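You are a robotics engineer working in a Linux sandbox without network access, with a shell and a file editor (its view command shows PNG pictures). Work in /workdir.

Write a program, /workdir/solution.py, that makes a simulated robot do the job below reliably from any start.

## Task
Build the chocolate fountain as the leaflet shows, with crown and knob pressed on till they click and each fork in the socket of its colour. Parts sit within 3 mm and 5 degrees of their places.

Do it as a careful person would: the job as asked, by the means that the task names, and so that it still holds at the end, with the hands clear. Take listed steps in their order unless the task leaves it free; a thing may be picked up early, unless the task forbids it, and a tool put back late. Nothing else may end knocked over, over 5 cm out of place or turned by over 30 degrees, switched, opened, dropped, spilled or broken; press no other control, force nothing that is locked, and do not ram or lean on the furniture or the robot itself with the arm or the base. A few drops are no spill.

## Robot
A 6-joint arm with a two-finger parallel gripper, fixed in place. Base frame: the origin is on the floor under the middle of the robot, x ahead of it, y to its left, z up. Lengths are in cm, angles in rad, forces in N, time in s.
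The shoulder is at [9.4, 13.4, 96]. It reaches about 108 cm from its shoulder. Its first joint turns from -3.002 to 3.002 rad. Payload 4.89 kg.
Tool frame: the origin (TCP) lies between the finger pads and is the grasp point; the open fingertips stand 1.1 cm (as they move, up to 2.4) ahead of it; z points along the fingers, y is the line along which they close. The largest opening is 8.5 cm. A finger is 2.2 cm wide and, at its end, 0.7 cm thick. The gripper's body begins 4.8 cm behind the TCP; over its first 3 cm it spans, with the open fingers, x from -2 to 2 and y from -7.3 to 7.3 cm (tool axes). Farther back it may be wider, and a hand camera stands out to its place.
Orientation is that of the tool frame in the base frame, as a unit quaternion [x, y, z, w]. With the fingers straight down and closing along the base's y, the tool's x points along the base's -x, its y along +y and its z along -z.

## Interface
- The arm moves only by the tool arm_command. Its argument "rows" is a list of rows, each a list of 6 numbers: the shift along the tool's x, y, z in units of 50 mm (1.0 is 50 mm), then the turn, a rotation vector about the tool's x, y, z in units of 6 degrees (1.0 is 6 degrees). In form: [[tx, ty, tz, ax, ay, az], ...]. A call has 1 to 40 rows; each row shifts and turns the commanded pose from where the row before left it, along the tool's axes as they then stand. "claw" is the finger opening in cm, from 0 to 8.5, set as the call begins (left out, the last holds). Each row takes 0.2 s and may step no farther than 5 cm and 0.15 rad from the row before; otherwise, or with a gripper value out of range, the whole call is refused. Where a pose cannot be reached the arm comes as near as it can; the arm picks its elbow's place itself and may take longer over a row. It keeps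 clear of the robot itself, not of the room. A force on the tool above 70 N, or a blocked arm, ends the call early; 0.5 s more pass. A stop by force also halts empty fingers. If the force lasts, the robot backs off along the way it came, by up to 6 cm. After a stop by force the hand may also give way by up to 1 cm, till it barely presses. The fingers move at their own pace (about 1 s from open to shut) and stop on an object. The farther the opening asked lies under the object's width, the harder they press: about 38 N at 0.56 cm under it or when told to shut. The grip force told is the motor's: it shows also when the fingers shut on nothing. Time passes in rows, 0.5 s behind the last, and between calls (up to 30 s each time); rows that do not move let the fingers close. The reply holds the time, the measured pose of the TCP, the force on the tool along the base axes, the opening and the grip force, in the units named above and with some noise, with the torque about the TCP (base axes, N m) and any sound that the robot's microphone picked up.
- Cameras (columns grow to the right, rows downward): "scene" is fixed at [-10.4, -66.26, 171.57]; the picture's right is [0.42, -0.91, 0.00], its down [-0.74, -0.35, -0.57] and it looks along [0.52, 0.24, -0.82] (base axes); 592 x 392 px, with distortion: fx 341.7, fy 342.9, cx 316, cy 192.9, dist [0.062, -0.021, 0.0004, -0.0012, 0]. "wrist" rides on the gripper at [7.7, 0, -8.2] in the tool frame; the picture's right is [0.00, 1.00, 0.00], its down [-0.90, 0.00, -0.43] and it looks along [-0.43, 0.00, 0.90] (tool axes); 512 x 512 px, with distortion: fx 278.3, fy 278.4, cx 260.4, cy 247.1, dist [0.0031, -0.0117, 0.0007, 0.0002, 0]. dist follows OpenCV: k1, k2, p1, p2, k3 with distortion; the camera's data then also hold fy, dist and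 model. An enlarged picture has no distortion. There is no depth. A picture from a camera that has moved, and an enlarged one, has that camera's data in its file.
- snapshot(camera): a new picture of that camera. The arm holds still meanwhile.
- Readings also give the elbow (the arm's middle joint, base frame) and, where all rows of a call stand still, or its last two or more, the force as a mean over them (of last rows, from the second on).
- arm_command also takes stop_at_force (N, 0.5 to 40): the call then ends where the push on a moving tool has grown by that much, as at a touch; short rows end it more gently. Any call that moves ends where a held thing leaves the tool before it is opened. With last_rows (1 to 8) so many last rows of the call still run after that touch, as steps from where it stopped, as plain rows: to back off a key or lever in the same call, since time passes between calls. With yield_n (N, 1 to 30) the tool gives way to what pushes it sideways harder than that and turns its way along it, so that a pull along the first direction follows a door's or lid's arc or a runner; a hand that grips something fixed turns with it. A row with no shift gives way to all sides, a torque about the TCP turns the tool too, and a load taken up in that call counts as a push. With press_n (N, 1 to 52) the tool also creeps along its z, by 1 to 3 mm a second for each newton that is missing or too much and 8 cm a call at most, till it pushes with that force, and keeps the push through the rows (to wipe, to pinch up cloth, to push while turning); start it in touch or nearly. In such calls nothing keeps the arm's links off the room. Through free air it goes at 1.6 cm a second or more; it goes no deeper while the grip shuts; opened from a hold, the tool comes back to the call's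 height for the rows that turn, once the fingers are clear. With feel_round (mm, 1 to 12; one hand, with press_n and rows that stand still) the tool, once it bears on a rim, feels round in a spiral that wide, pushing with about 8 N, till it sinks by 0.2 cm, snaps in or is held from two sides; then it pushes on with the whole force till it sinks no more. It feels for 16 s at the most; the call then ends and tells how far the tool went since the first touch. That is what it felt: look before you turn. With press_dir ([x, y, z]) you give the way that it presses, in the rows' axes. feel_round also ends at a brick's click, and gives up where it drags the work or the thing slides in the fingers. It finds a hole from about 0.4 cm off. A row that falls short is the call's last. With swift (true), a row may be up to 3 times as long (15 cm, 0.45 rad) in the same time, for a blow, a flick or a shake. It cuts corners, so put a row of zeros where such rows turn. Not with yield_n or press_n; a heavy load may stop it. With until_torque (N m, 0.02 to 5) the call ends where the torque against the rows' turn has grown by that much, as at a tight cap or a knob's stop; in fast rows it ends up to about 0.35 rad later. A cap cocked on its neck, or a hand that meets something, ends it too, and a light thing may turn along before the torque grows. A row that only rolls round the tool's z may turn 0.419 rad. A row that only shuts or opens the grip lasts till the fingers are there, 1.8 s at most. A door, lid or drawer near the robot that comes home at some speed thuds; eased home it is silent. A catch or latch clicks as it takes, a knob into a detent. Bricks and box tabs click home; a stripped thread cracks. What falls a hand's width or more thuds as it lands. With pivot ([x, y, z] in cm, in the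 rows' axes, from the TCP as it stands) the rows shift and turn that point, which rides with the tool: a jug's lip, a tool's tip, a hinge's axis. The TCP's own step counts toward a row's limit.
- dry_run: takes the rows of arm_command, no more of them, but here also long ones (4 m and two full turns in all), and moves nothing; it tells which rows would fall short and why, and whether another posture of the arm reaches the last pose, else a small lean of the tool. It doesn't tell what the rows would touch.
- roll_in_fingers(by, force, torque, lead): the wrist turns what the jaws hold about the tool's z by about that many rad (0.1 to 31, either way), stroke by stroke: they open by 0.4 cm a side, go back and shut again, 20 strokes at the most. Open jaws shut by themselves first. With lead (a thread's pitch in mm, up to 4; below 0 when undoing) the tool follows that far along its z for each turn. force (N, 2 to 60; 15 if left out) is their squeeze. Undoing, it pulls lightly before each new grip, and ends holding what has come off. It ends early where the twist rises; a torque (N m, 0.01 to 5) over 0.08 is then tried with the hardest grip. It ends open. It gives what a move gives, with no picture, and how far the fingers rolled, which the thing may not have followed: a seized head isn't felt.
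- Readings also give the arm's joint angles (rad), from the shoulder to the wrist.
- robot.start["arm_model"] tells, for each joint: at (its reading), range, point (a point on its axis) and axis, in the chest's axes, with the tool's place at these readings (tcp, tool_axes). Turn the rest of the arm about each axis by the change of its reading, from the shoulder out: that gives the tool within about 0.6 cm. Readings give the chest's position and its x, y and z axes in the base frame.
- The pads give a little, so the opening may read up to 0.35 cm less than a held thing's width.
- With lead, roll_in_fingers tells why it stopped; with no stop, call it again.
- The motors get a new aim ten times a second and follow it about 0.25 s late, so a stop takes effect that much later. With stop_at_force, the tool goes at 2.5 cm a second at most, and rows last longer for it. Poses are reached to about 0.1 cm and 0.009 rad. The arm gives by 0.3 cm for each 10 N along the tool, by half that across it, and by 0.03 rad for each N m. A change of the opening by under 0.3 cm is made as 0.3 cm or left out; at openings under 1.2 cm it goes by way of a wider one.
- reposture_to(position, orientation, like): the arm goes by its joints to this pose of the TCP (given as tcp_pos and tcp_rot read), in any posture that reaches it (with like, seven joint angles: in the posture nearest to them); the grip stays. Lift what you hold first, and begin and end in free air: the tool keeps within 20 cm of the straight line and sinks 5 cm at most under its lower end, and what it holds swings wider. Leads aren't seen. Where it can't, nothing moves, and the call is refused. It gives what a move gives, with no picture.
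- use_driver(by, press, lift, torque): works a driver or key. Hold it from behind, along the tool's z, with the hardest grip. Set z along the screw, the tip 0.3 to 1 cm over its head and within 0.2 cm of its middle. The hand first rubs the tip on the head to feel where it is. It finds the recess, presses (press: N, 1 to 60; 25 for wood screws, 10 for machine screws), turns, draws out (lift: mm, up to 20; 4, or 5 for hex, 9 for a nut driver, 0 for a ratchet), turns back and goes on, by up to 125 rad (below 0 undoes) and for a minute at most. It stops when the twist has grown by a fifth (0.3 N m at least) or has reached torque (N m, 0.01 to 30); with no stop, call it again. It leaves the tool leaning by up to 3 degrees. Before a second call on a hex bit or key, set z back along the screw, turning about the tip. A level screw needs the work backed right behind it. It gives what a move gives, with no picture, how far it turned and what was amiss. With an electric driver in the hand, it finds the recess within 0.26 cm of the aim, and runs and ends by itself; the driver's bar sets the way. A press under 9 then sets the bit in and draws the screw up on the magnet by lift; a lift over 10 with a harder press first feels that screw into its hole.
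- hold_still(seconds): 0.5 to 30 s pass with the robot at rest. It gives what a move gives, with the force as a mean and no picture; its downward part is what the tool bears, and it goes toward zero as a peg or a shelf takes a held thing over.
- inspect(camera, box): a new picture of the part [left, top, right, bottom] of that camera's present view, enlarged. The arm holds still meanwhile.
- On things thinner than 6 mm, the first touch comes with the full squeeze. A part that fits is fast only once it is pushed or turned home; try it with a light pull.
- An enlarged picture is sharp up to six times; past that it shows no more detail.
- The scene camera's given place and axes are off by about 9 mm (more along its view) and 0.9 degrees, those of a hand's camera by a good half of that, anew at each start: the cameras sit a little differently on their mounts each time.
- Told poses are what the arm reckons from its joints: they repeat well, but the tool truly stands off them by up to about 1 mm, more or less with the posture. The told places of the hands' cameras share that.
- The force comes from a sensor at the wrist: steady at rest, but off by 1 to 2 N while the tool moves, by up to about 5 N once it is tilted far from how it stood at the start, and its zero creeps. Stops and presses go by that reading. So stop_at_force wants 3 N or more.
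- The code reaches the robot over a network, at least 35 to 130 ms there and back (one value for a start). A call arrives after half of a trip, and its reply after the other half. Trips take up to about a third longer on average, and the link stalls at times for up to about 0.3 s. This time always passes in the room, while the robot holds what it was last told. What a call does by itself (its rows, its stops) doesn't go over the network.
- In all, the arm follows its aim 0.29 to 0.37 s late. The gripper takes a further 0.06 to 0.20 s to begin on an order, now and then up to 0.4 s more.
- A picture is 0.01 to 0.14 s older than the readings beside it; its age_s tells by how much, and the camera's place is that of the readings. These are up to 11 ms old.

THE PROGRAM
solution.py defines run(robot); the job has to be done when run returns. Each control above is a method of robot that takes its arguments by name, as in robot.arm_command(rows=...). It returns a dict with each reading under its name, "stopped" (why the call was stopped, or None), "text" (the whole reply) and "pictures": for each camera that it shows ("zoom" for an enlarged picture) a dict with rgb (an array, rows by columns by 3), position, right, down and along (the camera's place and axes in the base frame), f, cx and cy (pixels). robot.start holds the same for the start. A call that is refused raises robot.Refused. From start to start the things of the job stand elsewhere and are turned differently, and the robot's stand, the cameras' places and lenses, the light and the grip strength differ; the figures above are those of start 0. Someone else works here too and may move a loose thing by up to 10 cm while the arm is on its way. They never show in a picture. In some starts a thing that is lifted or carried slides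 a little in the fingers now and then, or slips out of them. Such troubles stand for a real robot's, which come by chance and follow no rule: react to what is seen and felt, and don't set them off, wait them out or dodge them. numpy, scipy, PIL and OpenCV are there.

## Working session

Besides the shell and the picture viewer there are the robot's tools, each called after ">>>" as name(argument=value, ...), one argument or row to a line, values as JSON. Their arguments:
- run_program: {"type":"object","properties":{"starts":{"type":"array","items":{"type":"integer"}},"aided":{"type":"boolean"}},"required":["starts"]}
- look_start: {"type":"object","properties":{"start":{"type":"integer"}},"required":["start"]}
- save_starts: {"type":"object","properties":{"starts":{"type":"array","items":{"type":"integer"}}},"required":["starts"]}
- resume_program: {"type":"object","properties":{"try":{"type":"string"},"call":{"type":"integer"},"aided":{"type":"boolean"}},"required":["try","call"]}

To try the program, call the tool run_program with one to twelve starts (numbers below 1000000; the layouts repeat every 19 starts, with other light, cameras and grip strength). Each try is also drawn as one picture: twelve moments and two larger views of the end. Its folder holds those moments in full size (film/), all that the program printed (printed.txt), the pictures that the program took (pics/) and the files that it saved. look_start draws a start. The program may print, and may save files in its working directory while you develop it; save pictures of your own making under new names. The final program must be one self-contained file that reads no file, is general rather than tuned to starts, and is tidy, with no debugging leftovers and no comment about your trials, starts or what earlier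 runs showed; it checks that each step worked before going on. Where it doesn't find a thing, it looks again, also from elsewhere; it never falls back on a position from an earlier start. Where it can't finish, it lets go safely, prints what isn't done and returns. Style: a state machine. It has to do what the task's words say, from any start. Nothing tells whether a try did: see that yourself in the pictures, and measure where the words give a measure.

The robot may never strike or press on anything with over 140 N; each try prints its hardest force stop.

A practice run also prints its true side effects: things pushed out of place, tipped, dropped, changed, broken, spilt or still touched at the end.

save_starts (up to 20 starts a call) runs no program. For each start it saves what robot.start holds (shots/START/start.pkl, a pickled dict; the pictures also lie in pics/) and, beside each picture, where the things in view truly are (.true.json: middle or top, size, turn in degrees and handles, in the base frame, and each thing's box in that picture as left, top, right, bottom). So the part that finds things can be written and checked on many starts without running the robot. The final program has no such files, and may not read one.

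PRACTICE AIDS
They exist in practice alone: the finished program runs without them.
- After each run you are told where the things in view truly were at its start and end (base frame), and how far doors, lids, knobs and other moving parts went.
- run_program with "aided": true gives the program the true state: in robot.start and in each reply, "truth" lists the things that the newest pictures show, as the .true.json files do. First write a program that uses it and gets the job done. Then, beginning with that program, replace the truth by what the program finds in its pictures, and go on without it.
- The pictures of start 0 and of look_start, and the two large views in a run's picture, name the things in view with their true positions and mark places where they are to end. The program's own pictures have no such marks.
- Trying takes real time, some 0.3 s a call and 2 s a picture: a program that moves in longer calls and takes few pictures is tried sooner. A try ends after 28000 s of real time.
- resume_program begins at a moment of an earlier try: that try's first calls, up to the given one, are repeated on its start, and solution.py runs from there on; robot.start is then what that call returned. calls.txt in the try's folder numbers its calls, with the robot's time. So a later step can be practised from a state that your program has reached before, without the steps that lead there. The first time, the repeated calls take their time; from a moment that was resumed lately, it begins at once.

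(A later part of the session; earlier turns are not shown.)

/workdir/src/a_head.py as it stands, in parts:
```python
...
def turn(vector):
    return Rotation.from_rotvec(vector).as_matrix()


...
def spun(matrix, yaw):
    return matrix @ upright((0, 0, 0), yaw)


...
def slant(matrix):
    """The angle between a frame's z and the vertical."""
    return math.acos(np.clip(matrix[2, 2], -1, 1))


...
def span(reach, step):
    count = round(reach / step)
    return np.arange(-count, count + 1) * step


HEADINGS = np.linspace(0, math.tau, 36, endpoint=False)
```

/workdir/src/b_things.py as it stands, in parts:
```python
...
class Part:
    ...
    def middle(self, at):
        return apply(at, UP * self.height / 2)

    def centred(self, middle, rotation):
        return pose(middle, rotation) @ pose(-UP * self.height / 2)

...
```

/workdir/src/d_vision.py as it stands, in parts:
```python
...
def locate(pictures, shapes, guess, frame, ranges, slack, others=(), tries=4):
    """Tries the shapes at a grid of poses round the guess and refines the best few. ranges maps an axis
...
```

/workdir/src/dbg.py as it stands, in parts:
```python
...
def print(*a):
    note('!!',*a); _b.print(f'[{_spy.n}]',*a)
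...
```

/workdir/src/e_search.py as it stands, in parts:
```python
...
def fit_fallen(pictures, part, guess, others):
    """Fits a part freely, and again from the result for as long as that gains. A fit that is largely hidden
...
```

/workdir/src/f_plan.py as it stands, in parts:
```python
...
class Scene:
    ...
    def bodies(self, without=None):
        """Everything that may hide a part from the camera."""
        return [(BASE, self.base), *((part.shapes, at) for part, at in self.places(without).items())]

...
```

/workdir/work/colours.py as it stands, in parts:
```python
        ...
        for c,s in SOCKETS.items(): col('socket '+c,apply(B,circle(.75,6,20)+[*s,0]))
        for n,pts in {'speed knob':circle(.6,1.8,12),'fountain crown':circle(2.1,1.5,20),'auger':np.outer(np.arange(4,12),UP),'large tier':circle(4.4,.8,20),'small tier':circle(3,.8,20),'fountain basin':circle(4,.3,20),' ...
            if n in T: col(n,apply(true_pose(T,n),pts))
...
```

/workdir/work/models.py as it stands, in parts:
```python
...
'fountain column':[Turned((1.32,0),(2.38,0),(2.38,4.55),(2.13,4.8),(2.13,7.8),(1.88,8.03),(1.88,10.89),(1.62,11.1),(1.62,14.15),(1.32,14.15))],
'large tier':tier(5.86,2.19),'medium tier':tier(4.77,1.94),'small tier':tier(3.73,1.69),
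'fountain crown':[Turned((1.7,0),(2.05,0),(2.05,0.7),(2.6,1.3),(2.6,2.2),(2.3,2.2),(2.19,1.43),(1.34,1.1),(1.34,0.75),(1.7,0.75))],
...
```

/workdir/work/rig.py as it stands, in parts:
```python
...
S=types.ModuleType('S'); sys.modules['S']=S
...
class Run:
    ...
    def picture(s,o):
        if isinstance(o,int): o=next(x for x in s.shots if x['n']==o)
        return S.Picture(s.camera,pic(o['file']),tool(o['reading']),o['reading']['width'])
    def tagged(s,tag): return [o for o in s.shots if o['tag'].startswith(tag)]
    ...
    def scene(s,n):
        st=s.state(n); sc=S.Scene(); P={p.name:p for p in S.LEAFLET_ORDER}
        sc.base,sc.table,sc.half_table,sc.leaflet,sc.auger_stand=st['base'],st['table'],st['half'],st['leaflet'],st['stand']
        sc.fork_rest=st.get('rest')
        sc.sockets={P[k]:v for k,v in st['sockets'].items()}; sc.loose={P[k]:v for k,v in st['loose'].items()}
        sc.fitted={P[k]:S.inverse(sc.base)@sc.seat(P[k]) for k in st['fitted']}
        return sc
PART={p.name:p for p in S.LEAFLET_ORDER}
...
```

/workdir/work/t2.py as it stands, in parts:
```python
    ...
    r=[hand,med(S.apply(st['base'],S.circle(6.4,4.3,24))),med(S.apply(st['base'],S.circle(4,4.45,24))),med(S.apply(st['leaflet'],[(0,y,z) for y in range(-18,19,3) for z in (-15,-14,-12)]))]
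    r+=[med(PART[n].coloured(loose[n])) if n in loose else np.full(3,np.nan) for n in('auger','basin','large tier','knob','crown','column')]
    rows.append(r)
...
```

View /tmp/t.png

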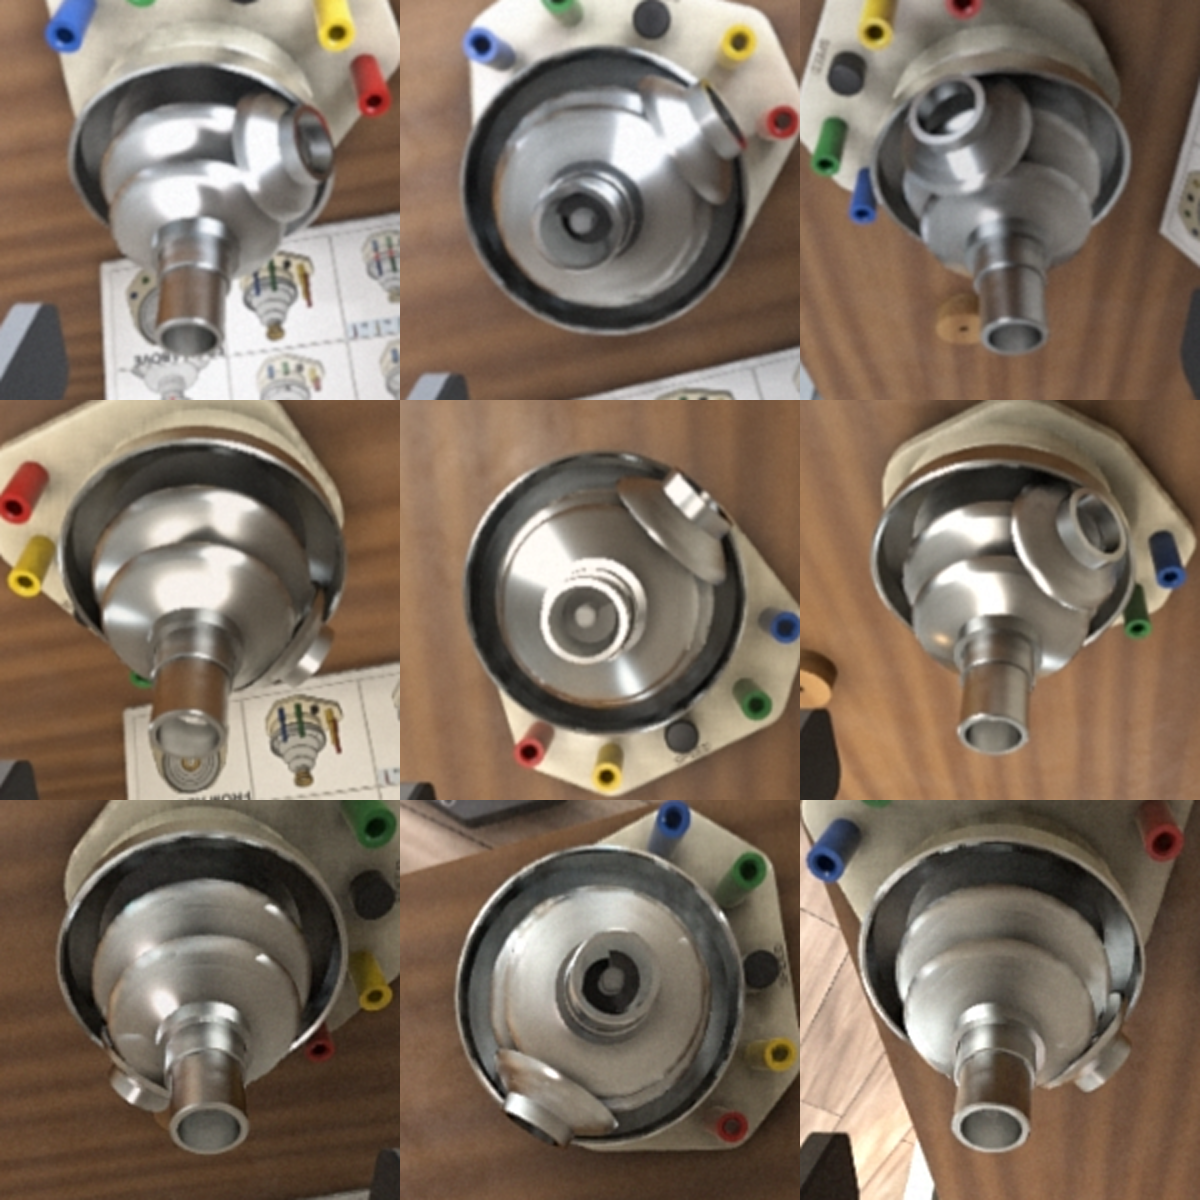

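```bash
cd /workdir && cat > /tmp/d2.py <<'E'
import sys,time; sys.path.insert(0,'work')
from rig import *
np.set_printoptions(precision=2,suppress=True,linewidth=200)
def fit_leaning(pictures,part,base,others):
    ranges,found={0:S.span(1.8,0.3),2:S.span(1.8,0.3),5:S.span(0.26,0.04)},[]
    for frame in (S.spun(base,yaw) for yaw in S.HEADINGS[::3]):
        for lean in S.span(2.8,0.35):
            guess=frame@part.centred((7,0,9.5),S.turn([0,lean,0]))
            found.append(S.locate(pictures,part.shapes,guess,frame,ranges,[0.3,0.3,0.3,0.1,0.1,0.1],others,tries=1))
    found.sort(key=lambda m:-(m.support-0.2)*m.points**0.5)
    return found[:5],[S.fit_fallen(pictures,part,m.at,others) for m in found[:5]]
cases=[('037_start159','small tier'),('037_start163','small tier'),('037_start145','small tier'),('033_start157','large tier'),('037_start168','small tier'),('037_start162','medium tier'),('037_start167','large tier'),('037_start168','crown')]
for run,name in cases[int(sys.argv[1])::2]:
    r=Run(run); part=PART[name]; sh=r.tagged('search '+name)[:3]; sc=r.scene(sh[0]['n']); sc.loose.pop(part,None)
    ps=[r.picture(o) for o in sh]; t=time.process_time(); a,b=fit_leaning(ps,part,sc.base,sc.bodies(part))
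    print(run,name,round(time.process_time()-t))
    for m,n in zip(a,b): print('   %.2f %d'%(m.support,m.points),part.middle(m.at),'-> %.2f %d'%(n.support,n.points),part.middle(n.at),round(np.degrees(S.slant(n.at))),flush=True)
E
(OMP_NUM_THREADS=1 timeout 560 python3 /tmp/d2.py 0 > /tmp/o0 &  OMP_NUM_THREADS=1 timeout 560 python3 /tmp/d2.py 1 > /tmp/o1; wait); cat /tmp/o0 /tmp/o1; grep -h "examined [lm]" runs/037_*/log.txt | cut -c1-90
```

```text
037_start159 small tier 33
   0.69 583 [ 42.13 -36.92  83.65] -> 0.71 584 [ 42.13 -36.88  83.66] 74
   0.52 485 [ 46.11 -48.75  82.43] -> 0.57 477 [ 45.95 -49.31  82.21] 115
   0.47 546 [ 42.23 -37.23  83.48] -> 0.69 586 [ 42.13 -36.89  83.65] 74
   0.45 551 [ 42.33 -36.56  83.5 ] -> 0.69 586 [ 42.13 -36.88  83.66] 74
   0.52 325 [ 41.89 -47.85  81.83] -> 0.29 310 [ 42.1  -47.56  81.17] 107
037_start145 small tier 32
   0.61 476 [ 46.85 -51.47  83.72] -> 0.65 459 [ 46.9  -51.72  83.63] 74
   0.57 460 [ 46.64 -51.52  83.27] -> 0.64 459 [ 46.9  -51.72  83.63] 74
   0.50 452 [ 52.62 -43.3   81.68] -> 0.48 449 [ 52.59 -43.32  81.68] 61
   0.48 503 [ 52.75 -40.88  81.31] -> 0.50 485 [ 52.53 -40.8   80.68] 94
   0.52 322 [ 51.46 -47.05  81.74] -> 0.28 278 [ 50.95 -46.91  82.66] 100
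037_start168 small tier 31
   0.53 552 [ 48.18 -53.24  83.32] -> 0.67 500 [ 48.17 -53.19  83.57] 75
   0.46 553 [ 53.68 -49.9   82.21] -> 0.42 424 [ 54.53 -50.1   81.37] 110
   0.56 263 [ 58.02 -59.15  81.9 ] -> 0.35 308 [ 57.95 -58.95  81.85] 107
   0.45 536 [ 47.85 -52.82  83.46] -> 0.67 505 [ 48.17 -53.19  83.57] 75
   0.45 497 [ 58.41 -51.8   81.91] -> 0.51 493 [ 57.85 -51.27  81.95] 82
037_start167 large tier 38
   0.78 705 [ 43.41 -37.18  83.06] -> 0.77 684 [ 43.42 -37.21  83.06] 124
   0.63 683 [ 43.17 -37.33  82.59] -> 0.78 694 [ 43.4  -37.2   83.07] 124
   0.51 759 [ 44.32 -38.28  83.16] -> 0.52 764 [ 44.37 -38.27  83.12] 60
   0.47 711 [ 43.61 -37.01  81.66] -> 0.70 738 [ 43.6  -37.17  82.49] 127
   0.47 665 [ 42.97 -37.22  81.79] -> 0.47 662 [ 42.98 -37.18  81.79] 81
037_start163 small tier 34
   0.63 543 [ 54.07 -63.17  83.62] -> 0.68 551 [ 54.23 -63.06  83.71] 76
   0.63 548 [ 54.07 -63.13  83.65] -> 0.66 554 [ 54.23 -63.06  83.7 ] 76
   0.57 298 [ 42.82 -62.43  82.22] -> 0.35 264 [ 42.82 -62.36  82.23] 99
   0.47 522 [ 54.71 -62.97  83.72] -> 0.68 557 [ 54.23 -63.06  83.71] 76
   0.44 510 [ 50.38 -56.31  81.9 ] -> 0.46 512 [ 50.65 -55.6   81.04] 94
033_start157 large tier 38
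   0.71 620 [ 50.6  -44.79  83.03] -> 0.69 616 [ 50.6  -44.8   82.96] 123
   0.65 569 [ 50.18 -45.39  82.45] -> 0.77 620 [ 50.39 -44.81  83.14] 124
   0.48 713 [ 49.1  -44.02  83.78] -> 0.49 703 [ 48.88 -43.6   84.2 ] 54
   0.46 708 [ 49.17 -44.05  83.56] -> 0.48 706 [ 48.93 -43.54  84.2 ] 54
   0.49 583 [ 50.09 -44.43  82.92] -> 0.72 598 [ 50.5  -44.94  82.57] 127
037_start162 medium tier 38
   0.73 745 [ 53.38 -49.86  83.64] -> 0.74 738 [ 53.41 -49.86  83.66] 65
   0.52 746 [ 52.88 -49.87  83.74] -> 0.63 714 [ 53.04 -49.9   83.67] 56
   0.52 727 [ 53.21 -50.08  83.88] -> 0.74 738 [ 53.41 -49.86  83.67] 65
   0.51 753 [ 52.98 -50.    84.31] -> 0.73 738 [ 53.43 -49.85  83.69] 67
   0.47 727 [ 53.12 -50.14  83.08] -> 0.64 715 [ 53.08 -49.78  83.54] 55
037_start168 crown 38
   0.55 309 [ 57.42 -62.77  81.68] -> 0.00 0 [ 57.42 -62.77  81.68] 81
   0.45 568 [ 46.67 -54.13  81.5 ] -> 0.00 0 [ 46.67 -54.13  81.5 ] 100
   0.44 467 [ 47.36 -54.3   81.49] -> 0.00 0 [ 47.36 -54.3   81.49] 100
   0.44 459 [ 48.85 -54.72  84.1 ] -> 0.00 0 [ 48.85 -54.72  84.1 ] 62
   0.50 286 [ 59.96 -55.78  82.06] -> 0.00 0 [ 59.96 -55.78  82.06] 100
[183 315s]    examined large tier 0.72 879 [44.2, -58.45, 75.42] 177.4 
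[224 389s]    examined large tier 0.83 1105 [39.42, -65.28, 75.25] 0.0 
[290 501s]    examined medium tier 0.75 883 [57.78, -54.76, 75.74] 167.8 
[332 580s]    examined medium tier 0.85 1071 [35.51, -68.94, 75.25] 0.0 
[215 369s]    examined large tier 0.74 1101 [33.73, -68.92, 75.25] 0.0 
[258 462s]    examined large tier 0.71 940 [45.71, -44.88, 83.09] 124.4 
[297 534s]    examined large tier 0.74 1100 [27.02, -71.45, 75.25] 0.0 
[363 646s]    examined medium tier 0.76 827 [51.67, -43.79, 75.5] 174.2 
[413 716s]    examined medium tier 0.84 1068 [77.51, -19.8, 75.25] 0.0 
[179 333s]    examined large tier 0.81 874 [66.03, -50.25, 83.79] 138.7 
[218 406s]    examined large tier 0.8 1101 [38.91, -66.96, 75.3] 0.8 
[284 541s]    examined medium tier 0.75 861 [53.45, -49.86, 83.68] 65.7 
[181 320s]    examined large tier 0.78 849 [41.7, -64.77, 83.18] 124.2 
[220 391s]    examined large tier 0.84 1100 [25.93, -76.07, 75.27] 0.7 
[253 442s]    examined large tier 0.83 1103 [19.63, -72.38, 75.25] 0.0 
[321 551s]    examined medium tier 0.83 1070 [63.75, -64.56, 75.31] 0.6 
[179 324s]    examined large tier 0.84 932 [43.43, -37.18, 83.15] 123.7 
[218 390s]    examined large tier 0.78 1103 [14.39, -68.88, 75.25] 0.0 
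[284 500s]    examined medium tier 0.83 1068 [46.99, -65.63, 75.25] 0.0 
[184 352s]    examined large tier 0.84 907 [56.18, -62.85, 83.07] 124.2 
[224 451s]    examined large tier 0.81 909 [56.21, -62.84, 83.08] 124.0 
[264 518s]    examined large tier 0.86 1105 [30.97, -69.08, 75.25] 0.0 
[330 628s]    examined medium tier 0.76 869 [63.02, -48.31, 75.46] 175.2 
[371 703s]    examined medium tier 0.88 1071 [74.75, -37.19, 75.25] 0.0 
```

```bash
cd /workdir; cat build.sh; wc -l src/*.py; cat src/e_search.py
```

```text
#!/bin/sh
# ./build.sh [dbg [drop list]]
cd /workdir; cat src/a_head.py src/b_shapes.py src/b_things.py src/c_arm.py src/d_vision.py src/e_search.py src/f_plan.py src/g_job.py > solution.py
[ "$1" = dbg ] && sed "s/#DROP#/$2/" src/dbg.py >> solution.py
python3 -c "import ast;ast.parse(open('/workdir/solution.py').read())"; wc -l solution.py
   114 src/a_head.py
   114 src/b_shapes.py
   158 src/b_things.py
   258 src/c_arm.py
   223 src/d_vision.py
    96 src/dbg.py
   311 src/e_search.py
   273 src/f_plan.py
   445 src/g_job.py
  1992 total


# ---------------------------------------------------------------- searching the table

WORKPLACE = (55.0, -45.0), 70.0
LEAFLET_SIZE, LEAFLET_LEAN = np.array([1.6, 43.0, 33.0]), 0.6


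class TopView:
    """Pictures laid onto level planes and blended: a map of a square of the table. A screen's corners mark
    something that is left out of each picture."""

    CELL = 0.25
    MOST_CELLS = 1_500_000  # that are kept in memory

    def __init__(self, pictures, middle, reach, screen=None):
        self.pictures, self.layers = pictures, {}
        self.masks = [picture.free if screen is None else picture.without(picture.free, screen) for picture in pictures]
        steps = np.arange(-reach, reach, self.CELL)
        self.spots = np.dstack(np.meshgrid(middle[0] + steps, middle[1] + steps, [TABLE])).astype(np.float32)

    def layer(self, height):
        """The edge field and the tones on the plane that high over the table."""
        if height not in self.layers:
            if len(self.layers) * len(self.spots) ** 2 > self.MOST_CELLS:
                del self.layers[next(iter(self.layers))]
            points, edges, tone, total = self.spots + np.float32(UP * height), 0, 0, 1e-3
            for picture, mask in zip(self.pictures, self.masks):
                pixels = picture.project(points)
                steep = np.maximum(unit(np.float32(picture.eye) - points)[..., 2], 0)
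                weight = (sample(mask, pixels) * steep ** 4)[..., None]
                edges += weight * edge_field(sample(picture.shades, pixels), 0.25)
                tone += weight * picture.tones(pixels)
                total += weight
            self.layers[height] = edges / total, tone / total
        return self.layers[height]

    def gather(self, points, weights, maps):
        """For each spot, the mean of weights times maps(layer) at the points, counted from that spot."""
        half = int(np.abs(points[:, :2]).max() / self.CELL) + 2
        heights, total = np.round((points[:, 2] - TABLE) * 2) / 2, 0
        for height in np.unique(heights):
            kernel = np.zeros((2 * half + 1, 2 * half + 1, weights.shape[1]), np.float32)
            column, row = (np.round(points[heights == height, :2] / self.CELL).astype(int) + half).T
            np.add.at(kernel, (row, column), weights[heights == height] / len(points))
            for k, values in enumerate(maps(*self.layer(height))):
                total += cv2.filter2D(values, -1, kernel[..., k], borderType=cv2.BORDER_CONSTANT)
        return total

    def edge_match(self, points, directions):
        return self.gather(points, -doubled(directions), lambda edges, _: cv2.split(edges))

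    def colour_match(self, points, colour):
        return self.gather(points, np.ones((len(points), 1)), lambda _, tone: [likeness(tone, colour)])

    def match(self, shapes, at, coloured, colour):
        """For each spot, how well shapes that rest like this fit there in outline and colour."""
        points, directions = outline(shapes, at, at[:3, 3] + [0.1, 0, 500])
        points = apply(at, points)
        if lies(at):
            points[:, 2] = coloured[:, 2].mean()
        return self.edge_match(points, directions @ at[:3, :3].T) * (0.25 + self.colour_match(coloured, colour))

    def read(self, scores, points):
        return sample(scores, (points - self.spots[0, 0]) / self.CELL)

    def peaks(self, scores, count):
        """The best spots, as shifts from the origin, and their scores."""
        found = np.flatnonzero(scores == cv2.dilate(scores, np.ones((11, 11))))
        found = found[np.argsort(-scores.ravel()[found])[:count]]
        return [(self.spots.reshape(-1, 3)[k] * [1, 1, 0], float(scores.ravel()[k])) for k in found]


def spot_base(picture):
    """The best fit of the base in one picture: first its round housing, then the turn that suits its sockets."""
    view = TopView([picture], *WORKPLACE)
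    scores = view.match(HOUSING, upright(UP * TABLE), circle(6.4, TABLE + 4.2, 24), WHITE)
    hub = view.peaks(scores, 1)[0][0] + UP * TABLE
    ring = circle(0.93, TABLE + 6, 24)
    scores = view.edge_match(ring, unit(np.cross(UP, ring)))
    scores += sum(view.colour_match(ring * [0.8, 0.8, 1], colour) for colour in COLOURS.values())
    guesses = [upright(hub, yaw) for yaw in span(math.pi, 0.03)]
    sockets = np.array([apply(guess, [(*spot, 0) for spot in SOCKETS]) for guess in guesses])
    best = view.read(cv2.dilate(scores, np.ones((3, 3))), sockets).sum(1).argmax()
    return sight_base(picture, guesses[best], 0.8)


def sight_base(picture, guess, reach):
    """Fits the base in one picture, letting it be off in all the ways that a wrong camera mount would show."""
    middle = apply(guess, BASE_MIDDLE)
    ranges = {0: span(reach, 0.2), 1: span(reach, 0.2), 2: span(2.1, 0.7), 5: span(0.06, 0.03)}
    frame = pose(middle, towards(picture.eye - middle))
    return locate([picture], BASE, guess, frame, ranges, [1, 1, 1, 0.02, 0.02, 0.03])


def calibrate(camera, sightings, guess):
    """Corrects the camera's mount so that the sightings (picture, match) of the base agree; returns its pose."""
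    marks, told = np.vstack([circle(7, 4, 6), [(*spot, 6) for spot in SOCKETS]]), camera.mount

    def poses(values):
        return guess @ upright((*values[:2], 0), values[2]), told @ nudges(values[3:])[0]

    def misfit(values):
        base, mount = poses(values)
        errors = [values[3:] / [1, 1, 1.5, 0.02, 0.02, 0.02]]
        for picture, match in sightings:
            seen = apply(match.at, marks)
            error = picture.project(apply(base, marks), picture.tool @ mount) - picture.project(seen)
            errors.append(error.ravel() / max(1.0, 0.1 * picture.scale(seen).mean()))
        return np.concatenate(errors)

    base, camera.mount = poses(least_squares(misfit, np.zeros(9), loss="soft_l1").x)
    return base


def match_sockets(pictures, base):
    """Each fork's socket, by colour."""
    fits = [[colour_share(pictures, apply(base, circle(0.7, 5.0, 12) + [*spot, 0]), part.colour) for spot in SOCKETS]
            for part in FORKS]
    return {FORKS[row]: SOCKETS[column] for row, column in zip(*linear_sum_assignment(fits, maximize=True))}


def find_table(view, base):
    """The pose of the table's top, x pointing away from the robot, and half its depth and length."""
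    redness = cv2.blur(view.layer(0.0)[1][..., 0], (5, 5))
    wood = np.median(view.read(redness, apply(base, circle(14, 0, 60) + BASE_MIDDLE)[None]))
    mask = cv2.morphologyEx(np.uint8(redness > wood - 0.07), cv2.MORPH_OPEN, np.ones((25, 25)))
    pieces = cv2.findContours(mask, cv2.RETR_EXTERNAL, cv2.CHAIN_APPROX_SIMPLE)[0]
    areas = [cv2.contourArea(piece) for piece in pieces]
    border = np.vstack([piece for piece, area in zip(pieces, areas) if area > 0.2 * max(areas)])
    corners = cv2.boxPoints(cv2.minAreaRect(border)) * view.CELL + view.spots[0, 0, :2]
    middle = np.array([*corners.mean(0), TABLE])
    depth, length = sorted([corners[1] - corners[0], corners[2] - corners[1]], key=np.linalg.norm)
    depth *= np.sign(depth @ (middle - SHOULDER)[:2])
    return upright(middle, bearing(depth)), np.linalg.norm([depth, length], axis=1) / 2


def find_leaflet(view, heading):
    """The pose of the leaflet's middle, from its lower edge: white paper with wood before it and beside it."""
    across, beside, candidates = span(20, 1.0), [-24, -23, -22, 22, 23, 24], []
    for yaw in heading + span(0.3, 0.03):
        at = upright(UP * TABLE, yaw)
        edge, paper, before, flanks = (apply(at, [(x, y, 0) for x in depths for y in sides]) for depths, sides in
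                                       (([0], across), ([0.75, 2], across), ([-1, -2], across), ([0.5, 1.5], beside)))
        scores = view.edge_match(edge, np.tile(at[:3, 1], (len(edge), 1))) + view.colour_match(paper, WHITE)
        scores -= view.colour_match(before, WHITE) + view.colour_match(flanks, WHITE) / 2
        candidates += [(score, shifted(at, spot)) for spot, score in view.peaks(scores, 1)]
    lower_edge = max(candidates, key=lambda candidate: candidate[0])[1]
    return lower_edge @ pose((0.4, 0, 0), turn([0, LEAFLET_LEAN, 0])) @ pose(UP * 16.1)


def lying(part, slant_angle, clearance=0.0):
    """Poses all round of a part that lies that high over the table."""
    return [part.set_down(UP * (TABLE + clearance), turn(UP * yaw) @ turn([0, slant_angle, 0])) for yaw in HEADINGS]


def ways_laid_out(part):
    """Poses over the origin of a part that waits to be fitted. Forks lie on a rest and the auger is in a stand."""
    return lying(part, LYING, 1.35) if part in FORKS else [upright(UP * (TABLE + 0.6 * (part is AUGER)))]


def ways_fallen(part, height):
    """Groups of poses over the origin in which a part may end up on a surface of that height."""
    ends = [0.0] * part.may_stand + [math.pi] * part.may_overturn
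    on_a_side = [lying(part, side, height + 0.6) for side in part.sides]
    return on_a_side + [lying(part, end, height + 0.6)[:1] for end in ends]


def ways_leaning(part):
    """Groups of poses over the origin in which a flat part may lean on the fountain, either way up."""
    return [lying(part, abs(end - lean), height)[::2] for end in (0.0, math.pi) for lean in (0.35, 0.7, 1.05)
            for height in (0.3, PLATE_TOP + 0.3, BASIN.seat + 0.3, BASIN.seat + BASIN.height - 0.7)]


def fit_resting(pictures, part, guess, reach, others, free=False):
    """Fits a part that rests about like the guess. Only if it is free may its height and slant change."""
    frame = upright(part.middle(guess), bearing(guess[:3, 2]))
    shifts = span(reach, 0.2 if free else 0.1)
    ranges, slack = {0: shifts, 1: shifts}, np.array([0.5, 0.5, 0, 0, 0, 0])
    if lies(guess):
        ranges[5], slack[5] = span(0.16, 0.08) if free and part.may_overturn else span(0.08, 0.04), 0.1
    if part is AUGER:
        spin = 3 if lies(guess) else 5
        ranges[spin], slack[spin] = HEADINGS[::9 if free else 3] - math.pi, 1.0
    if free:
        ranges[2], ranges[4], slack[2], slack[4] = span(0.9, 0.3), span(0.2, 0.1), 0.5, 0.1
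        if not lies(guess) and part is not AUGER:
            ranges[3], slack[3] = span(0.2, 0.1), 0.1
    match = locate(pictures, part.shapes, guess, frame, ranges, slack, others, tries=2)
    # In a single picture a glossy part may mirror the table, but forks differ in nothing but their colour.
    if len(pictures) > 1 or part in FORKS:
        match.support *= colour_share(pictures, part.coloured(match.at), part.colour) > 0.2
    return match


def fit_fallen(pictures, part, guess, others):
    """Fits a part freely, and again from the result for as long as that gains. A fit that is largely hidden
    counts for less."""
    best = Match(guess, 0.0, 0)
    for _ in range(1 if part.may_overturn else 4):
        match = fit_resting(pictures, part, best.at, 0.8, others, free=True)
        whole = sum(len(picture.outline(part.shapes, match.at, ())[0]) for picture in pictures)
        match.support *= min(1.0, match.points / max(0.75 * whole, 1))
        if match.support < best.support + 0.02:
            break
        best = match
    return best


def hole_to_foot(pictures, knob):
    """The knob's two ends are alike in outline. Turns its frame so that its foot is the end with the dark hole."""
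    def evidence(at):
        rings, total = apply(at, [circle(0.2, 0, 36), circle(0.8, 0, 36)]), 0.0
        for picture in pictures:
            hole, face = picture.tones(picture.project(rings))[..., 2]
            facing = unit(at[:3, 3] - picture.eye) @ at[:3, 2]
            total += max(facing - 0.2, 0) * (np.median(face) - np.percentile(hole, 25) - 0.25)
        return total

    return max(knob, knob @ pose(UP * KNOB.height, turn([math.pi, 0, 0])), key=evidence)


def fit_any_way(pictures, part, found, others):
    """Fits a part where it was found: as it was laid out, or else in any way that it may have come to rest."""
    middle, rotations = part.middle(found), [found[:3, :3], found[:3, :3] @ turn([math.pi, 0, 0])]
    if part.may_overturn:
        rotations += [at[:3, :3] for group in ways_fallen(part, 0) for at in group[::2]]
    match = best_of(fit_fallen(pictures, part, part.centred(middle, rotation), others) for rotation in rotations)
    if part is AUGER:
        guesses, slack = [match.at @ alike for alike in FLIGHT.look_alikes()], [0.1, 0.1, 0.1, 0.02, 0.02, 0.4]
        match = best_of(refine(pictures, part.shapes, guess, guess, slack, others) for guess in guesses)
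    if part not in FORKS:
        standing = fit_resting(pictures, part, shifted(ways_laid_out(part)[0], middle * [1, 1, 0]), 0.8, others)
        match = standing if standing.support > match.support - 0.04 else match
    if part is KNOB:
        match.at = hole_to_foot(pictures, match.at)
    return match


def fit_seated(pictures, part, seat, others):
    ranges = {0: span(0.16, 0.08), 1: span(0.16, 0.08), 5: span(math.pi * (part is AUGER), 0.2)}
    slack = [0.1, 0.1, 0.2, 0.04, 0.04, part is AUGER]
    return locate(pictures, part.shapes, seat, seat, ranges, slack, others, tries=2)


def fit_stuck(pictures, part, seat, others):
    """Fits a part that has caught, perhaps askew, somewhere on its way down to the seat."""
    guesses = [shifted(seat, UP * height) for height in np.arange(1.0, part.entry + 1, 2.0)]
    return best_of(fit_resting(pictures, part, guess, 0.4, others, free=True) for guess in guesses)


def search(view, part, rests, allowed, others, fallen):
    """The best fit of a part, among the spots that look most like one of these rests from above."""
    shapes = part.shapes
    if part is AUGER:  # where it lies, its flight is only a blur in the top view
        shapes = shapes[:1] if fallen else [*shapes, AUGER_STAND]
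    candidates = [(score, shifted(at, spot)) for at in rests
                  for spot, score in view.peaks(view.match(shapes, at, part.coloured(at), part.colour) * allowed, 3)]
    shortlist = []
    for score, guess in sorted(candidates, key=lambda candidate: -candidate[0]):
        if sum(distance(part.middle(guess), part.middle(other)) < 6 for _, other in shortlist) < 3:
            shortlist.append((score, guess))
    best, best_merit = Match(None, 0.0, 0), 0.0
    for score, guess in shortlist[:8 if fallen else 3]:
        middle = part.middle(guess)
        pictures = sorted((picture for picture in view.pictures if picture.shows(middle)),
                          key=lambda picture: distance(picture.eye, middle))[:3]
        if pictures and score > best_merit:
            if fallen:
                match = fit_fallen(pictures, part, guess, others)
                match.support *= 1.0 if len(pictures) > 1 else 0.65  # so free a fit is easily fooled by one picture
            else:
                match = fit_resting(pictures, part, guess, 0.4, others)
            if score * match.support > best_merit:
                best, best_merit = match, score * match.support
    return best


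def face_window(picture, column):
    """Turns the column's frame so that its x points through one of the three dark windows in its foot."""
    def brightness(heights):
        rings = np.array([apply(column, circle(COLUMN.radius, z, 360)) for z in heights])
        return picture.tones(picture.project(rings))[..., 2].mean(0)

    facing = circle(1, 0, 360) @ unit(apply(inverse(column), picture.eye) * [1, 1, 0])
    weight = np.maximum(facing - 0.2, 0).reshape(3, -1)
    darker = (brightness([1.3, 1.5]) - brightness([0.4, 0.6, 0.8])).reshape(3, -1)
    darker = uniform_filter1d((darker * weight).sum(0) / weight.sum(0), 37, mode="wrap")
    return spun(column, math.radians(darker.argmax()))


def fit_held(picture, part, expected):
    """Fits a part in the fingers. The more a fit has it slid or swivelled between the pads, the better it must be."""
    tool = picture.tool
    across = unit(np.cross(tool[:3, 1], expected[:3, 2]))
    frame = pose(apply(tool, UP * (tip_reach(part.width) - 0.8)),
                 np.column_stack([across, np.cross(expected[:3, 2], across), expected[:3, 2]]))
    firm = {0: span(0.24, 0.08), 1: span(0.08, 0.08), 2: span(0.24, 0.08)}
    eased = {0: span(0.4, 0.1), 2: span(0.6, 0.12), 4: span(0.1, 0.025)}
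    slid = {0: span(0.9 if part in FORKS else 0.3, 0.1), 2: np.arange(-0.3 * part.height, 0.4, 0.12),
            4: span(0.4, 0.025)}
    slack = np.array([0.15, 0.1, 0.2, 0.015, 0.03, 0.1 if part is AUGER else 0.01])
    if part.grip_radius:
        firm = {0: span(0.15, 0.15), 2: span(0.3, 0.15), 3: span(0.2, 0.02), 4: span(0.1, 0.025)}
        slid.update({0: span(0.3, 0.3), 3: span(0.3, 0.025), 4: span(0.3, 0.03)})
        slack[2:5] = 0.3, 0.1, 0.1
    fits = [locate([picture], part.shapes, guess, frame, ranges, slack, tries=3) for guess, ranges in
            ((expected, firm), (expected, eased), (expected, slid), (expected @ part.slide, slid))]
    merits = [(fit.support - doubt - 0.3 * slant(inverse(expected) @ fit.at)) * (fit.points > 0.7 * fits[0].points)
              for fit, doubt in zip(fits, (0.0, 0.09, 0.14, 0.17))]
    return fits[np.argmax(merits)]
```

```bash
cd /workdir; cat src/f_plan.py
```

```text
# ---------------------------------------------------------------- what is where, and how to take it

class Scene:
    """What is known of the table. Loose parts have poses in the robot's frame, fitted ones in the base's."""

    def __init__(self):
        self.base = self.table = self.half_table = self.leaflet = self.auger_stand = self.fork_rest = None
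        self.sockets, self.loose, self.fitted = {}, {}, {}
        self.mistaken = {}  # for a part, the spot that its next search leaves out

    def survey_furniture(self, pictures):
        view = TopView(pictures, *WORKPLACE)
        self.table, self.half_table = find_table(view, self.base)
        self.leaflet = find_leaflet(view, bearing(self.table[:3, 0]))

    def seat(self, part):
        spot = PIN if part is KNOB else self.sockets.get(part, (0, 0))
        return self.base @ pose((*spot, part.seat))

    def places(self, without=None):
        places = {**self.loose, **{part: self.base @ at for part, at in self.fitted.items()}}
        return {part: at for part, at in places.items() if part is not without}

    def bodies(self, without=None):
        """Everything that may hide a part from the camera."""
        return [(BASE, self.base), *((part.shapes, at) for part, at in self.places(without).items())]

    def room(self, without=None):
        """Besides the things on it, the table has walls behind it and to its left, and a neighbour to its right."""
        drums = base_drums(self.base) + [drum for part, at in self.places(without).items() for drum in part.drums(at)]
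        if self.auger_stand is not None:
            drums.append((*self.auger_stand[:2], AUGER_STAND.radius, TABLE + 2.4))
        depth, length = self.half_table
        beyond = [((depth + 101, 0, 0), (100, 300, 200)), ((0, length + 101, 0), (300, 100, 200)),
                  ((0, -length - 105, 0), (depth, 100, 18))]
        slabs = [(self.leaflet, LEAFLET_SIZE / 2), *((self.table @ pose(at), size) for at, size in beyond)]
        if self.fork_rest is not None and without not in FORKS:
            slabs.append((self.fork_rest, FORK_REST_SIZE / 2))
        return Room(drums, slabs)

    def top_view(self, pictures, middle, reach):
        corners = [LEAFLET_SIZE / 2 * (x, y, z) for x in (-1, 1) for y in (-1, 1) for z in (-1, 1)]
        return TopView(pictures, middle, reach, apply(self.leaflet, corners))

    def vacant(self, spots, part):
        """Which of the spots are on the table, where no other part is known to be."""
        taken = [(*self.base[:2, 3], 1.5), *((*self.seat(other)[:2, 3], 1.5) for other in self.fitted)]
        taken += [drum[:3] for other, at in self.loose.items() if other is not part for drum in other.drums(at)]
        if self.auger_stand is not None and part is not AUGER:
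            taken.append((*self.auger_stand[:2], AUGER_STAND.radius))
        if part in FORKS:
            taken.clear()
        if part in self.mistaken:
            taken.append((*self.mistaken[part][:2], 3.0))
        vacant = (np.abs(apply(inverse(self.table), spots)[..., :2]) < self.half_table + [5, 0]).all(-1)
        for x, y, radius in taken:
            vacant &= np.hypot(spots[..., 0] - x, spots[..., 1] - y) > radius
        return vacant

    def surface(self, spots):
        """The height over the table at which a fallen part would come to rest."""
        from_hub, from_middle = (np.linalg.norm((spots - apply(self.base, centre))[..., :2], axis=-1)
                                 for centre in ((0, 0, 0), BASE_MIDDLE))
        return np.select([from_hub < 7.0, from_middle < 11.0], [HOUSING_TOP, PLATE_TOP], 0.0)

    def find(self, view, part, enough):
        """Searches the view for a loose part. If it is not seen as laid out with enough support, it may have fallen."""
        others, base_view = self.bodies(part), self.top_view(view.pictures, apply(self.base, BASE_MIDDLE), 20)
        allowed = self.vacant(view.spots, part) & (self.surface(view.spots) < HOUSING_TOP)
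        match = search(view, part, ways_laid_out(part), allowed, others, fallen=False)
        if match.support < enough:
            fallen = []
            for area, height in ((view, 0.0), (base_view, PLATE_TOP), (base_view, HOUSING_TOP)):
                allowed = self.vacant(area.spots, part) & (self.surface(area.spots) == height)
                fallen += [search(area, part, rests, allowed, others, fallen=True)
                           for rests in ways_fallen(part, height)]
            best = best_of(fallen)
            match = best if best.support > match.support + 0.05 else match
        if match.support < min(enough, 0.65) and part in (*TIERS, CROWN) and COLUMN in self.fitted:
            allowed = self.vacant(base_view.spots, part)
            best = best_of(search(base_view, part, rests, allowed, others, fallen=True) for rests in ways_leaning(part))
            match = best if best.support > max(match.support, 0.55) else match
        self.mistaken.pop(part, None)
        return match

    def free_spot(self, part):
        """A roomy spot on the table near the part, in easy reach."""
        grid = np.meshgrid(*(span(half - 14, 3.0) for half in self.half_table), [0.0])
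        spots = apply(self.table, np.stack(grid, -1).reshape(-1, 3))
        gaps = self.room(part).gaps_beside(spots)
        detour = np.linalg.norm(spots - self.loose[part][:3, 3], axis=1)
        stretch = np.maximum(np.abs(np.linalg.norm(spots - SHOULDER, axis=1) - 72) - 8, 0)
        return spots[np.argmax(np.minimum(gaps, 14) - 0.1 * detour - (stretch / 5) ** 2)]

    def put(self, part, at):
        self.loose[part] = at
        if part is AUGER and slant(at) < 0.1:
            self.auger_stand = at[:3, 3]
        if self.fork_rest is None and all(other in self.loose for other in FORKS):
            middle = np.mean([other.middle(self.loose[other]) for other in FORKS], 0)
            self.fork_rest = upright((*middle[:2], TABLE + FORK_REST_SIZE[2] / 2), bearing(self.loose[FORKS[0]][:3, 2]))


def survey_poses(round_number):
    """An inner and an outer arc of poses high over the table; each round has its own."""
    shift = (0, 0.2, -0.2)[round_number % 3]
    inner = [(angle, 55, -0.17) for angle in (-0.26, -0.79, -1.31)]
    outer = [(angle, 79, 0.17) for angle in (-1.26, -0.79, -0.31)]
    return [pose(SHOULDER + radius * level(angle + shift / 2) + UP * 19, attitude(angle - 2 * shift, tilt))
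            for angle, radius, tilt in inner + outer]


def viewpoints(room, target, away, count):
    """Tool poses whose camera sees the target from that far away: from above, then from far apart sides."""
    eye, sight = np.array([7.7, 0, -8.2]), np.array([-math.sin(0.26), 0, math.cos(0.26)])
    for tilts in ((-0.26, 0.0, 0.3), (0.0, 0.3, 0.45, 0.6, 0.8)):
        rotations = [attitude(heading, tilt) for tilt in tilts for heading in HEADINGS[::2]]
        tools = np.array([pose(target - rotation @ (eye + away * sight), rotation) for rotation in rotations])
        costs = room.crowding(tools, OPEN)
        tools, costs = tools[costs < 6], costs[costs < 6]
        if len(tools) > 5:
            break
    if not len(tools):
        return []
    sights = tools[:, :3, :3] @ sight
    chosen = [np.argmin(sights[:, 2] + 0.01 * costs)]
    for _ in range(count - 1):
        apart = np.linalg.norm(sights[:, None] - sights[chosen], axis=2).min(1)
        chosen.append(np.argmax(apart - 0.03 * costs))
    tools = tools[sorted(set(chosen))]
    return list(tools[np.argsort(solve_arm(tools)[1][:, 5])])


def standing_grasps(part, at, tilt):
    """Tool poses all round a standing part. A tilted pad grips with its lower corner."""
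    contact = np.array([0.85 * min(1.0, tilt / 0.35), -part.grip_radius, tip_reach(part.width)])
    rotations = [attitude(heading, tilt) for heading in HEADINGS]
    frame = pose(at[:3, 3], towards(at[:3, 2]))
    return [frame @ pose(UP * part.grip - rotation @ contact, rotation) for rotation in rotations]


def lying_grasps(part, at, height, tilt, sense=1):
    """Tool poses across a lying part, the fingers tilted towards its foot (or, with sense -1, its top):
    upright or leaning to a side, with the camera before or behind them."""
    middle, way = apply(at, UP * height), level(bearing(-sense * at[:3, 2]))
    depth = min(1.0, middle[2] - TABLE - 0.2)
    back, ahead = min(depth * math.tan(tilt), 1.0), min(depth / math.tan(tilt), 2.2 / math.cos(tilt))
    over_foot = height - 0.3 - 2 * PAD_HALF_WIDTH * math.cos(tilt)
    rotation = attitude(bearing(way), tilt)
    corner = -UP * depth + way * min((back - ahead) / 2, over_foot)
    tool = pose(corner - rotation @ [PAD_HALF_WIDTH, 0, tip_reach(part.width_at(height))], rotation)
    return [spun(pose(middle, turn(way * lean)) @ tool, roll) for lean in (0, -0.25, 0.25) for roll in (0, math.pi)]


def distrust(grasps, failures):
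    """A cost for each grasp that is like one that has failed."""
    costs = np.zeros(len(grasps))
    for k, grasp in enumerate(grasps):
        for failed in failures:
            apart = distance(apply(grasp, UP * 2), apply(failed, UP * 2))
            costs[k] += 60 * math.exp(-apart ** 2 - (np.linalg.norm(turn_between(grasp, failed)) / 0.8) ** 2)
    return costs


def seat_turns(room, part, seat, held):
    """The seat turned all round, with the cost of fitting a part that is held like this, cheapest first.
    A part that isn't round should face as in the leaflet."""
    seats = [spun(seat, yaw) for yaw in HEADINGS]
    costs = room.crowding([shifted(at, UP * part.let_go) @ inverse(held) for at in seats],
                          opening_for(part.width), part.entry - part.let_go + 3)
    costs += 40 * (np.cos(part.symmetry * HEADINGS) < 0.999)
    return [(costs[k], seats[k]) for k in np.argsort(costs) if np.isfinite(costs[k])]


@dataclass
class Plan:
    cost: float
    held: np.ndarray     # the part's pose in the tool frame
    end: np.ndarray      # the pose in which it is to be let go
    lead_in: np.ndarray  # the way back from the grasp till the fingertips are clear of the part
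    width: float         # between the fingers
    fits: bool           # whether its end is its seat


def fitting_plans(room, part, at, seat, failures):
    """The ways to take a part that also let the hand fit it."""
    if lies(at) and part.holds:
        choices = [(lying_grasps(part, at, height, tilt), part.width_at(height),
                    60 * abs(tilt - 0.6) + np.repeat([0, 25, 25], 2) + 30 * (height != part.holds[0]))
                   for height in part.holds for tilt in np.arange(0.05, 1.2, 0.11)]
        lead_in, picks = part.radius + 1.9, slice(3)
    else:
        choices = [(standing_grasps(part, at, tilt), part.width, 170 * tilt) for tilt in (0, 0.26, 0.44, 0.61, 0.79)]
        lead_in, picks = part.height - part.grip + 0.8, slice(0, 18, 3)
    for grasps, width, awkwardness in choices:
        costs = room.crowding(grasps, opening_for(width), lead_in + 1) + awkwardness + distrust(grasps, failures)
        for k in np.argsort(costs)[picks]:
            if np.isfinite(costs[k]):
                held = inverse(grasps[k]) @ at
                for cost, turned in seat_turns(room, part, seat, held)[:6:2]:
                    yield Plan(costs[k] + cost, held, turned, UP * lead_in, width, fits=True)


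def set_down_plan(room, part, held, rotations, spot, cost, lead_in, width):
    """The plan that sets a part down on the spot in the handiest of these rotations. Each may have its own cost."""
    ends = [part.set_down(spot, rotation) for rotation in rotations]
    costs = cost + room.crowding(ends @ inverse(held), opening_for(width), 6)
    return Plan(costs.min(), held, ends[costs.argmin()], lead_in, width, fits=False)


def moving_plans(room, part, at, spot, seat, failures):
    """The ways to take a part that lies awkwardly and to lay it down on that spot so that it can be fitted."""
    lead_in, rotations = part.radius + 1.9, [down[:3, :3] for down in lying(part, part.sides[0])[::3]]
    fittings = [fitting_plans(room, part, part.set_down(spot, rotation), seat, []) for rotation in rotations]
    onwards = [min((plan.cost for plan in plans), default=500.0) for plans in fittings]
    onwards = onwards + uniform_filter1d(onwards, 3, mode="wrap")  # it may roll a little
    for height in part.holds:
        width = part.width_at(height)
        grasps = [grasp for sense in (1, -1) for tilt in (0.05, 0.3, 0.6, 0.9)
                  for grasp in lying_grasps(part, at, height, tilt, sense)]
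        costs = room.crowding(grasps, opening_for(width), lead_in + 1) + distrust(grasps, failures)
        for k in np.argsort(costs)[:6]:
            held = inverse(grasps[k]) @ at
            yield set_down_plan(room, part, held, rotations, spot, costs[k] + onwards, UP * lead_in, width)


def righting_plans(room, part, at, spot, failures):
    """The ways to take a part that is upside down and to tip it past its edge, just over that spot."""
    width, lead_in, spot = 2 * part.radius, part.height + 0.8, spot + UP * 1.5 * (part is not KNOB)
    if width > OPEN - 0.8:
        return
    corner = np.array([-PAD_HALF_WIDTH, 0, tip_reach(width)])
    rotations = [attitude(heading, -0.9) for heading in HEADINGS]
    grasps = [pose(apply(at, UP * (part.height - 0.3)) - rotation @ corner, rotation) for rotation in rotations]
    costs = room.crowding(grasps, opening_for(width), lead_in + 1) + distrust(grasps, failures)
    for k in np.argsort(costs)[:9:3]:
        held = inverse(grasps[k]) @ at
        for tilt in np.arange(0.56, 1.4, 0.07):
            rotations = [attitude(heading, tilt) @ held[:3, :3] for heading in HEADINGS]
            yield set_down_plan(room, part, held, rotations, spot, costs[k] + 100 * (1.4 - tilt), UP * lead_in, width)


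def pinching_plans(room, tier, at, spot, failures):
    """The ways to pinch a tier by its rim and to lean it on its edge, so that it drops the right way up."""
    width, slope = 0.4, math.atan2(1.23, tier.radius - tier.width / 2)
    tips = np.array([tier.radius - 1.5 * math.cos(slope), 0, 0.1 + 1.5 * math.sin(slope)])
    for askew in (0.0, 0.15, 0.3):
        pinch = pose(tips, turn([0, slope + askew - LYING, 0])) @ pose(-UP * tip_reach(width))
        grasps = [spun(spun(at, yaw) @ pinch, roll) for yaw in HEADINGS for roll in (-LYING, LYING)]
        costs = room.crowding(grasps, opening_for(width), 3) + distrust(grasps, failures) + 100 * askew
        for k in np.argsort(costs)[:12:2]:
            held = inverse(grasps[k]) @ at
            rotations = np.array([attitude(heading) @ turn([lean, 0, 0]) @ held[:3, :3] for heading in HEADINGS
                                  for lean in np.array([1.0, 1.2, 1.4]) * -np.sign(held[1, 2])])
            steepness = 100 * np.abs(rotations[:, 2, 2] - 0.6)
            yield set_down_plan(room, tier, held, rotations, spot, costs[k] + steepness, -3 * grasps[k][:3, 2], width)


def plans_for(scene, part, failures):
    """The ways to handle a loose part, best first."""
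    room, at, seat, spot = scene.room(part), scene.loose[part], scene.seat(part), scene.free_spot(part)
    if upside_down(at):
        kinds = [righting_plans(room, part, at, spot, failures)]
    else:
        kinds = [fitting_plans(room, part, at, seat, failures)]
    if lies(at) and part.sides:
        kinds.append(moving_plans(room, part, at, spot, seat, failures))
    if slant(at) > 0.2 and part in TIERS:
        kinds.append(pinching_plans(room, part, at, spot, failures))
    for plans in kinds:
        yield from sorted((plan for plan in plans if np.isfinite(plan.cost)), key=lambda plan: plan.cost)[:20]
```

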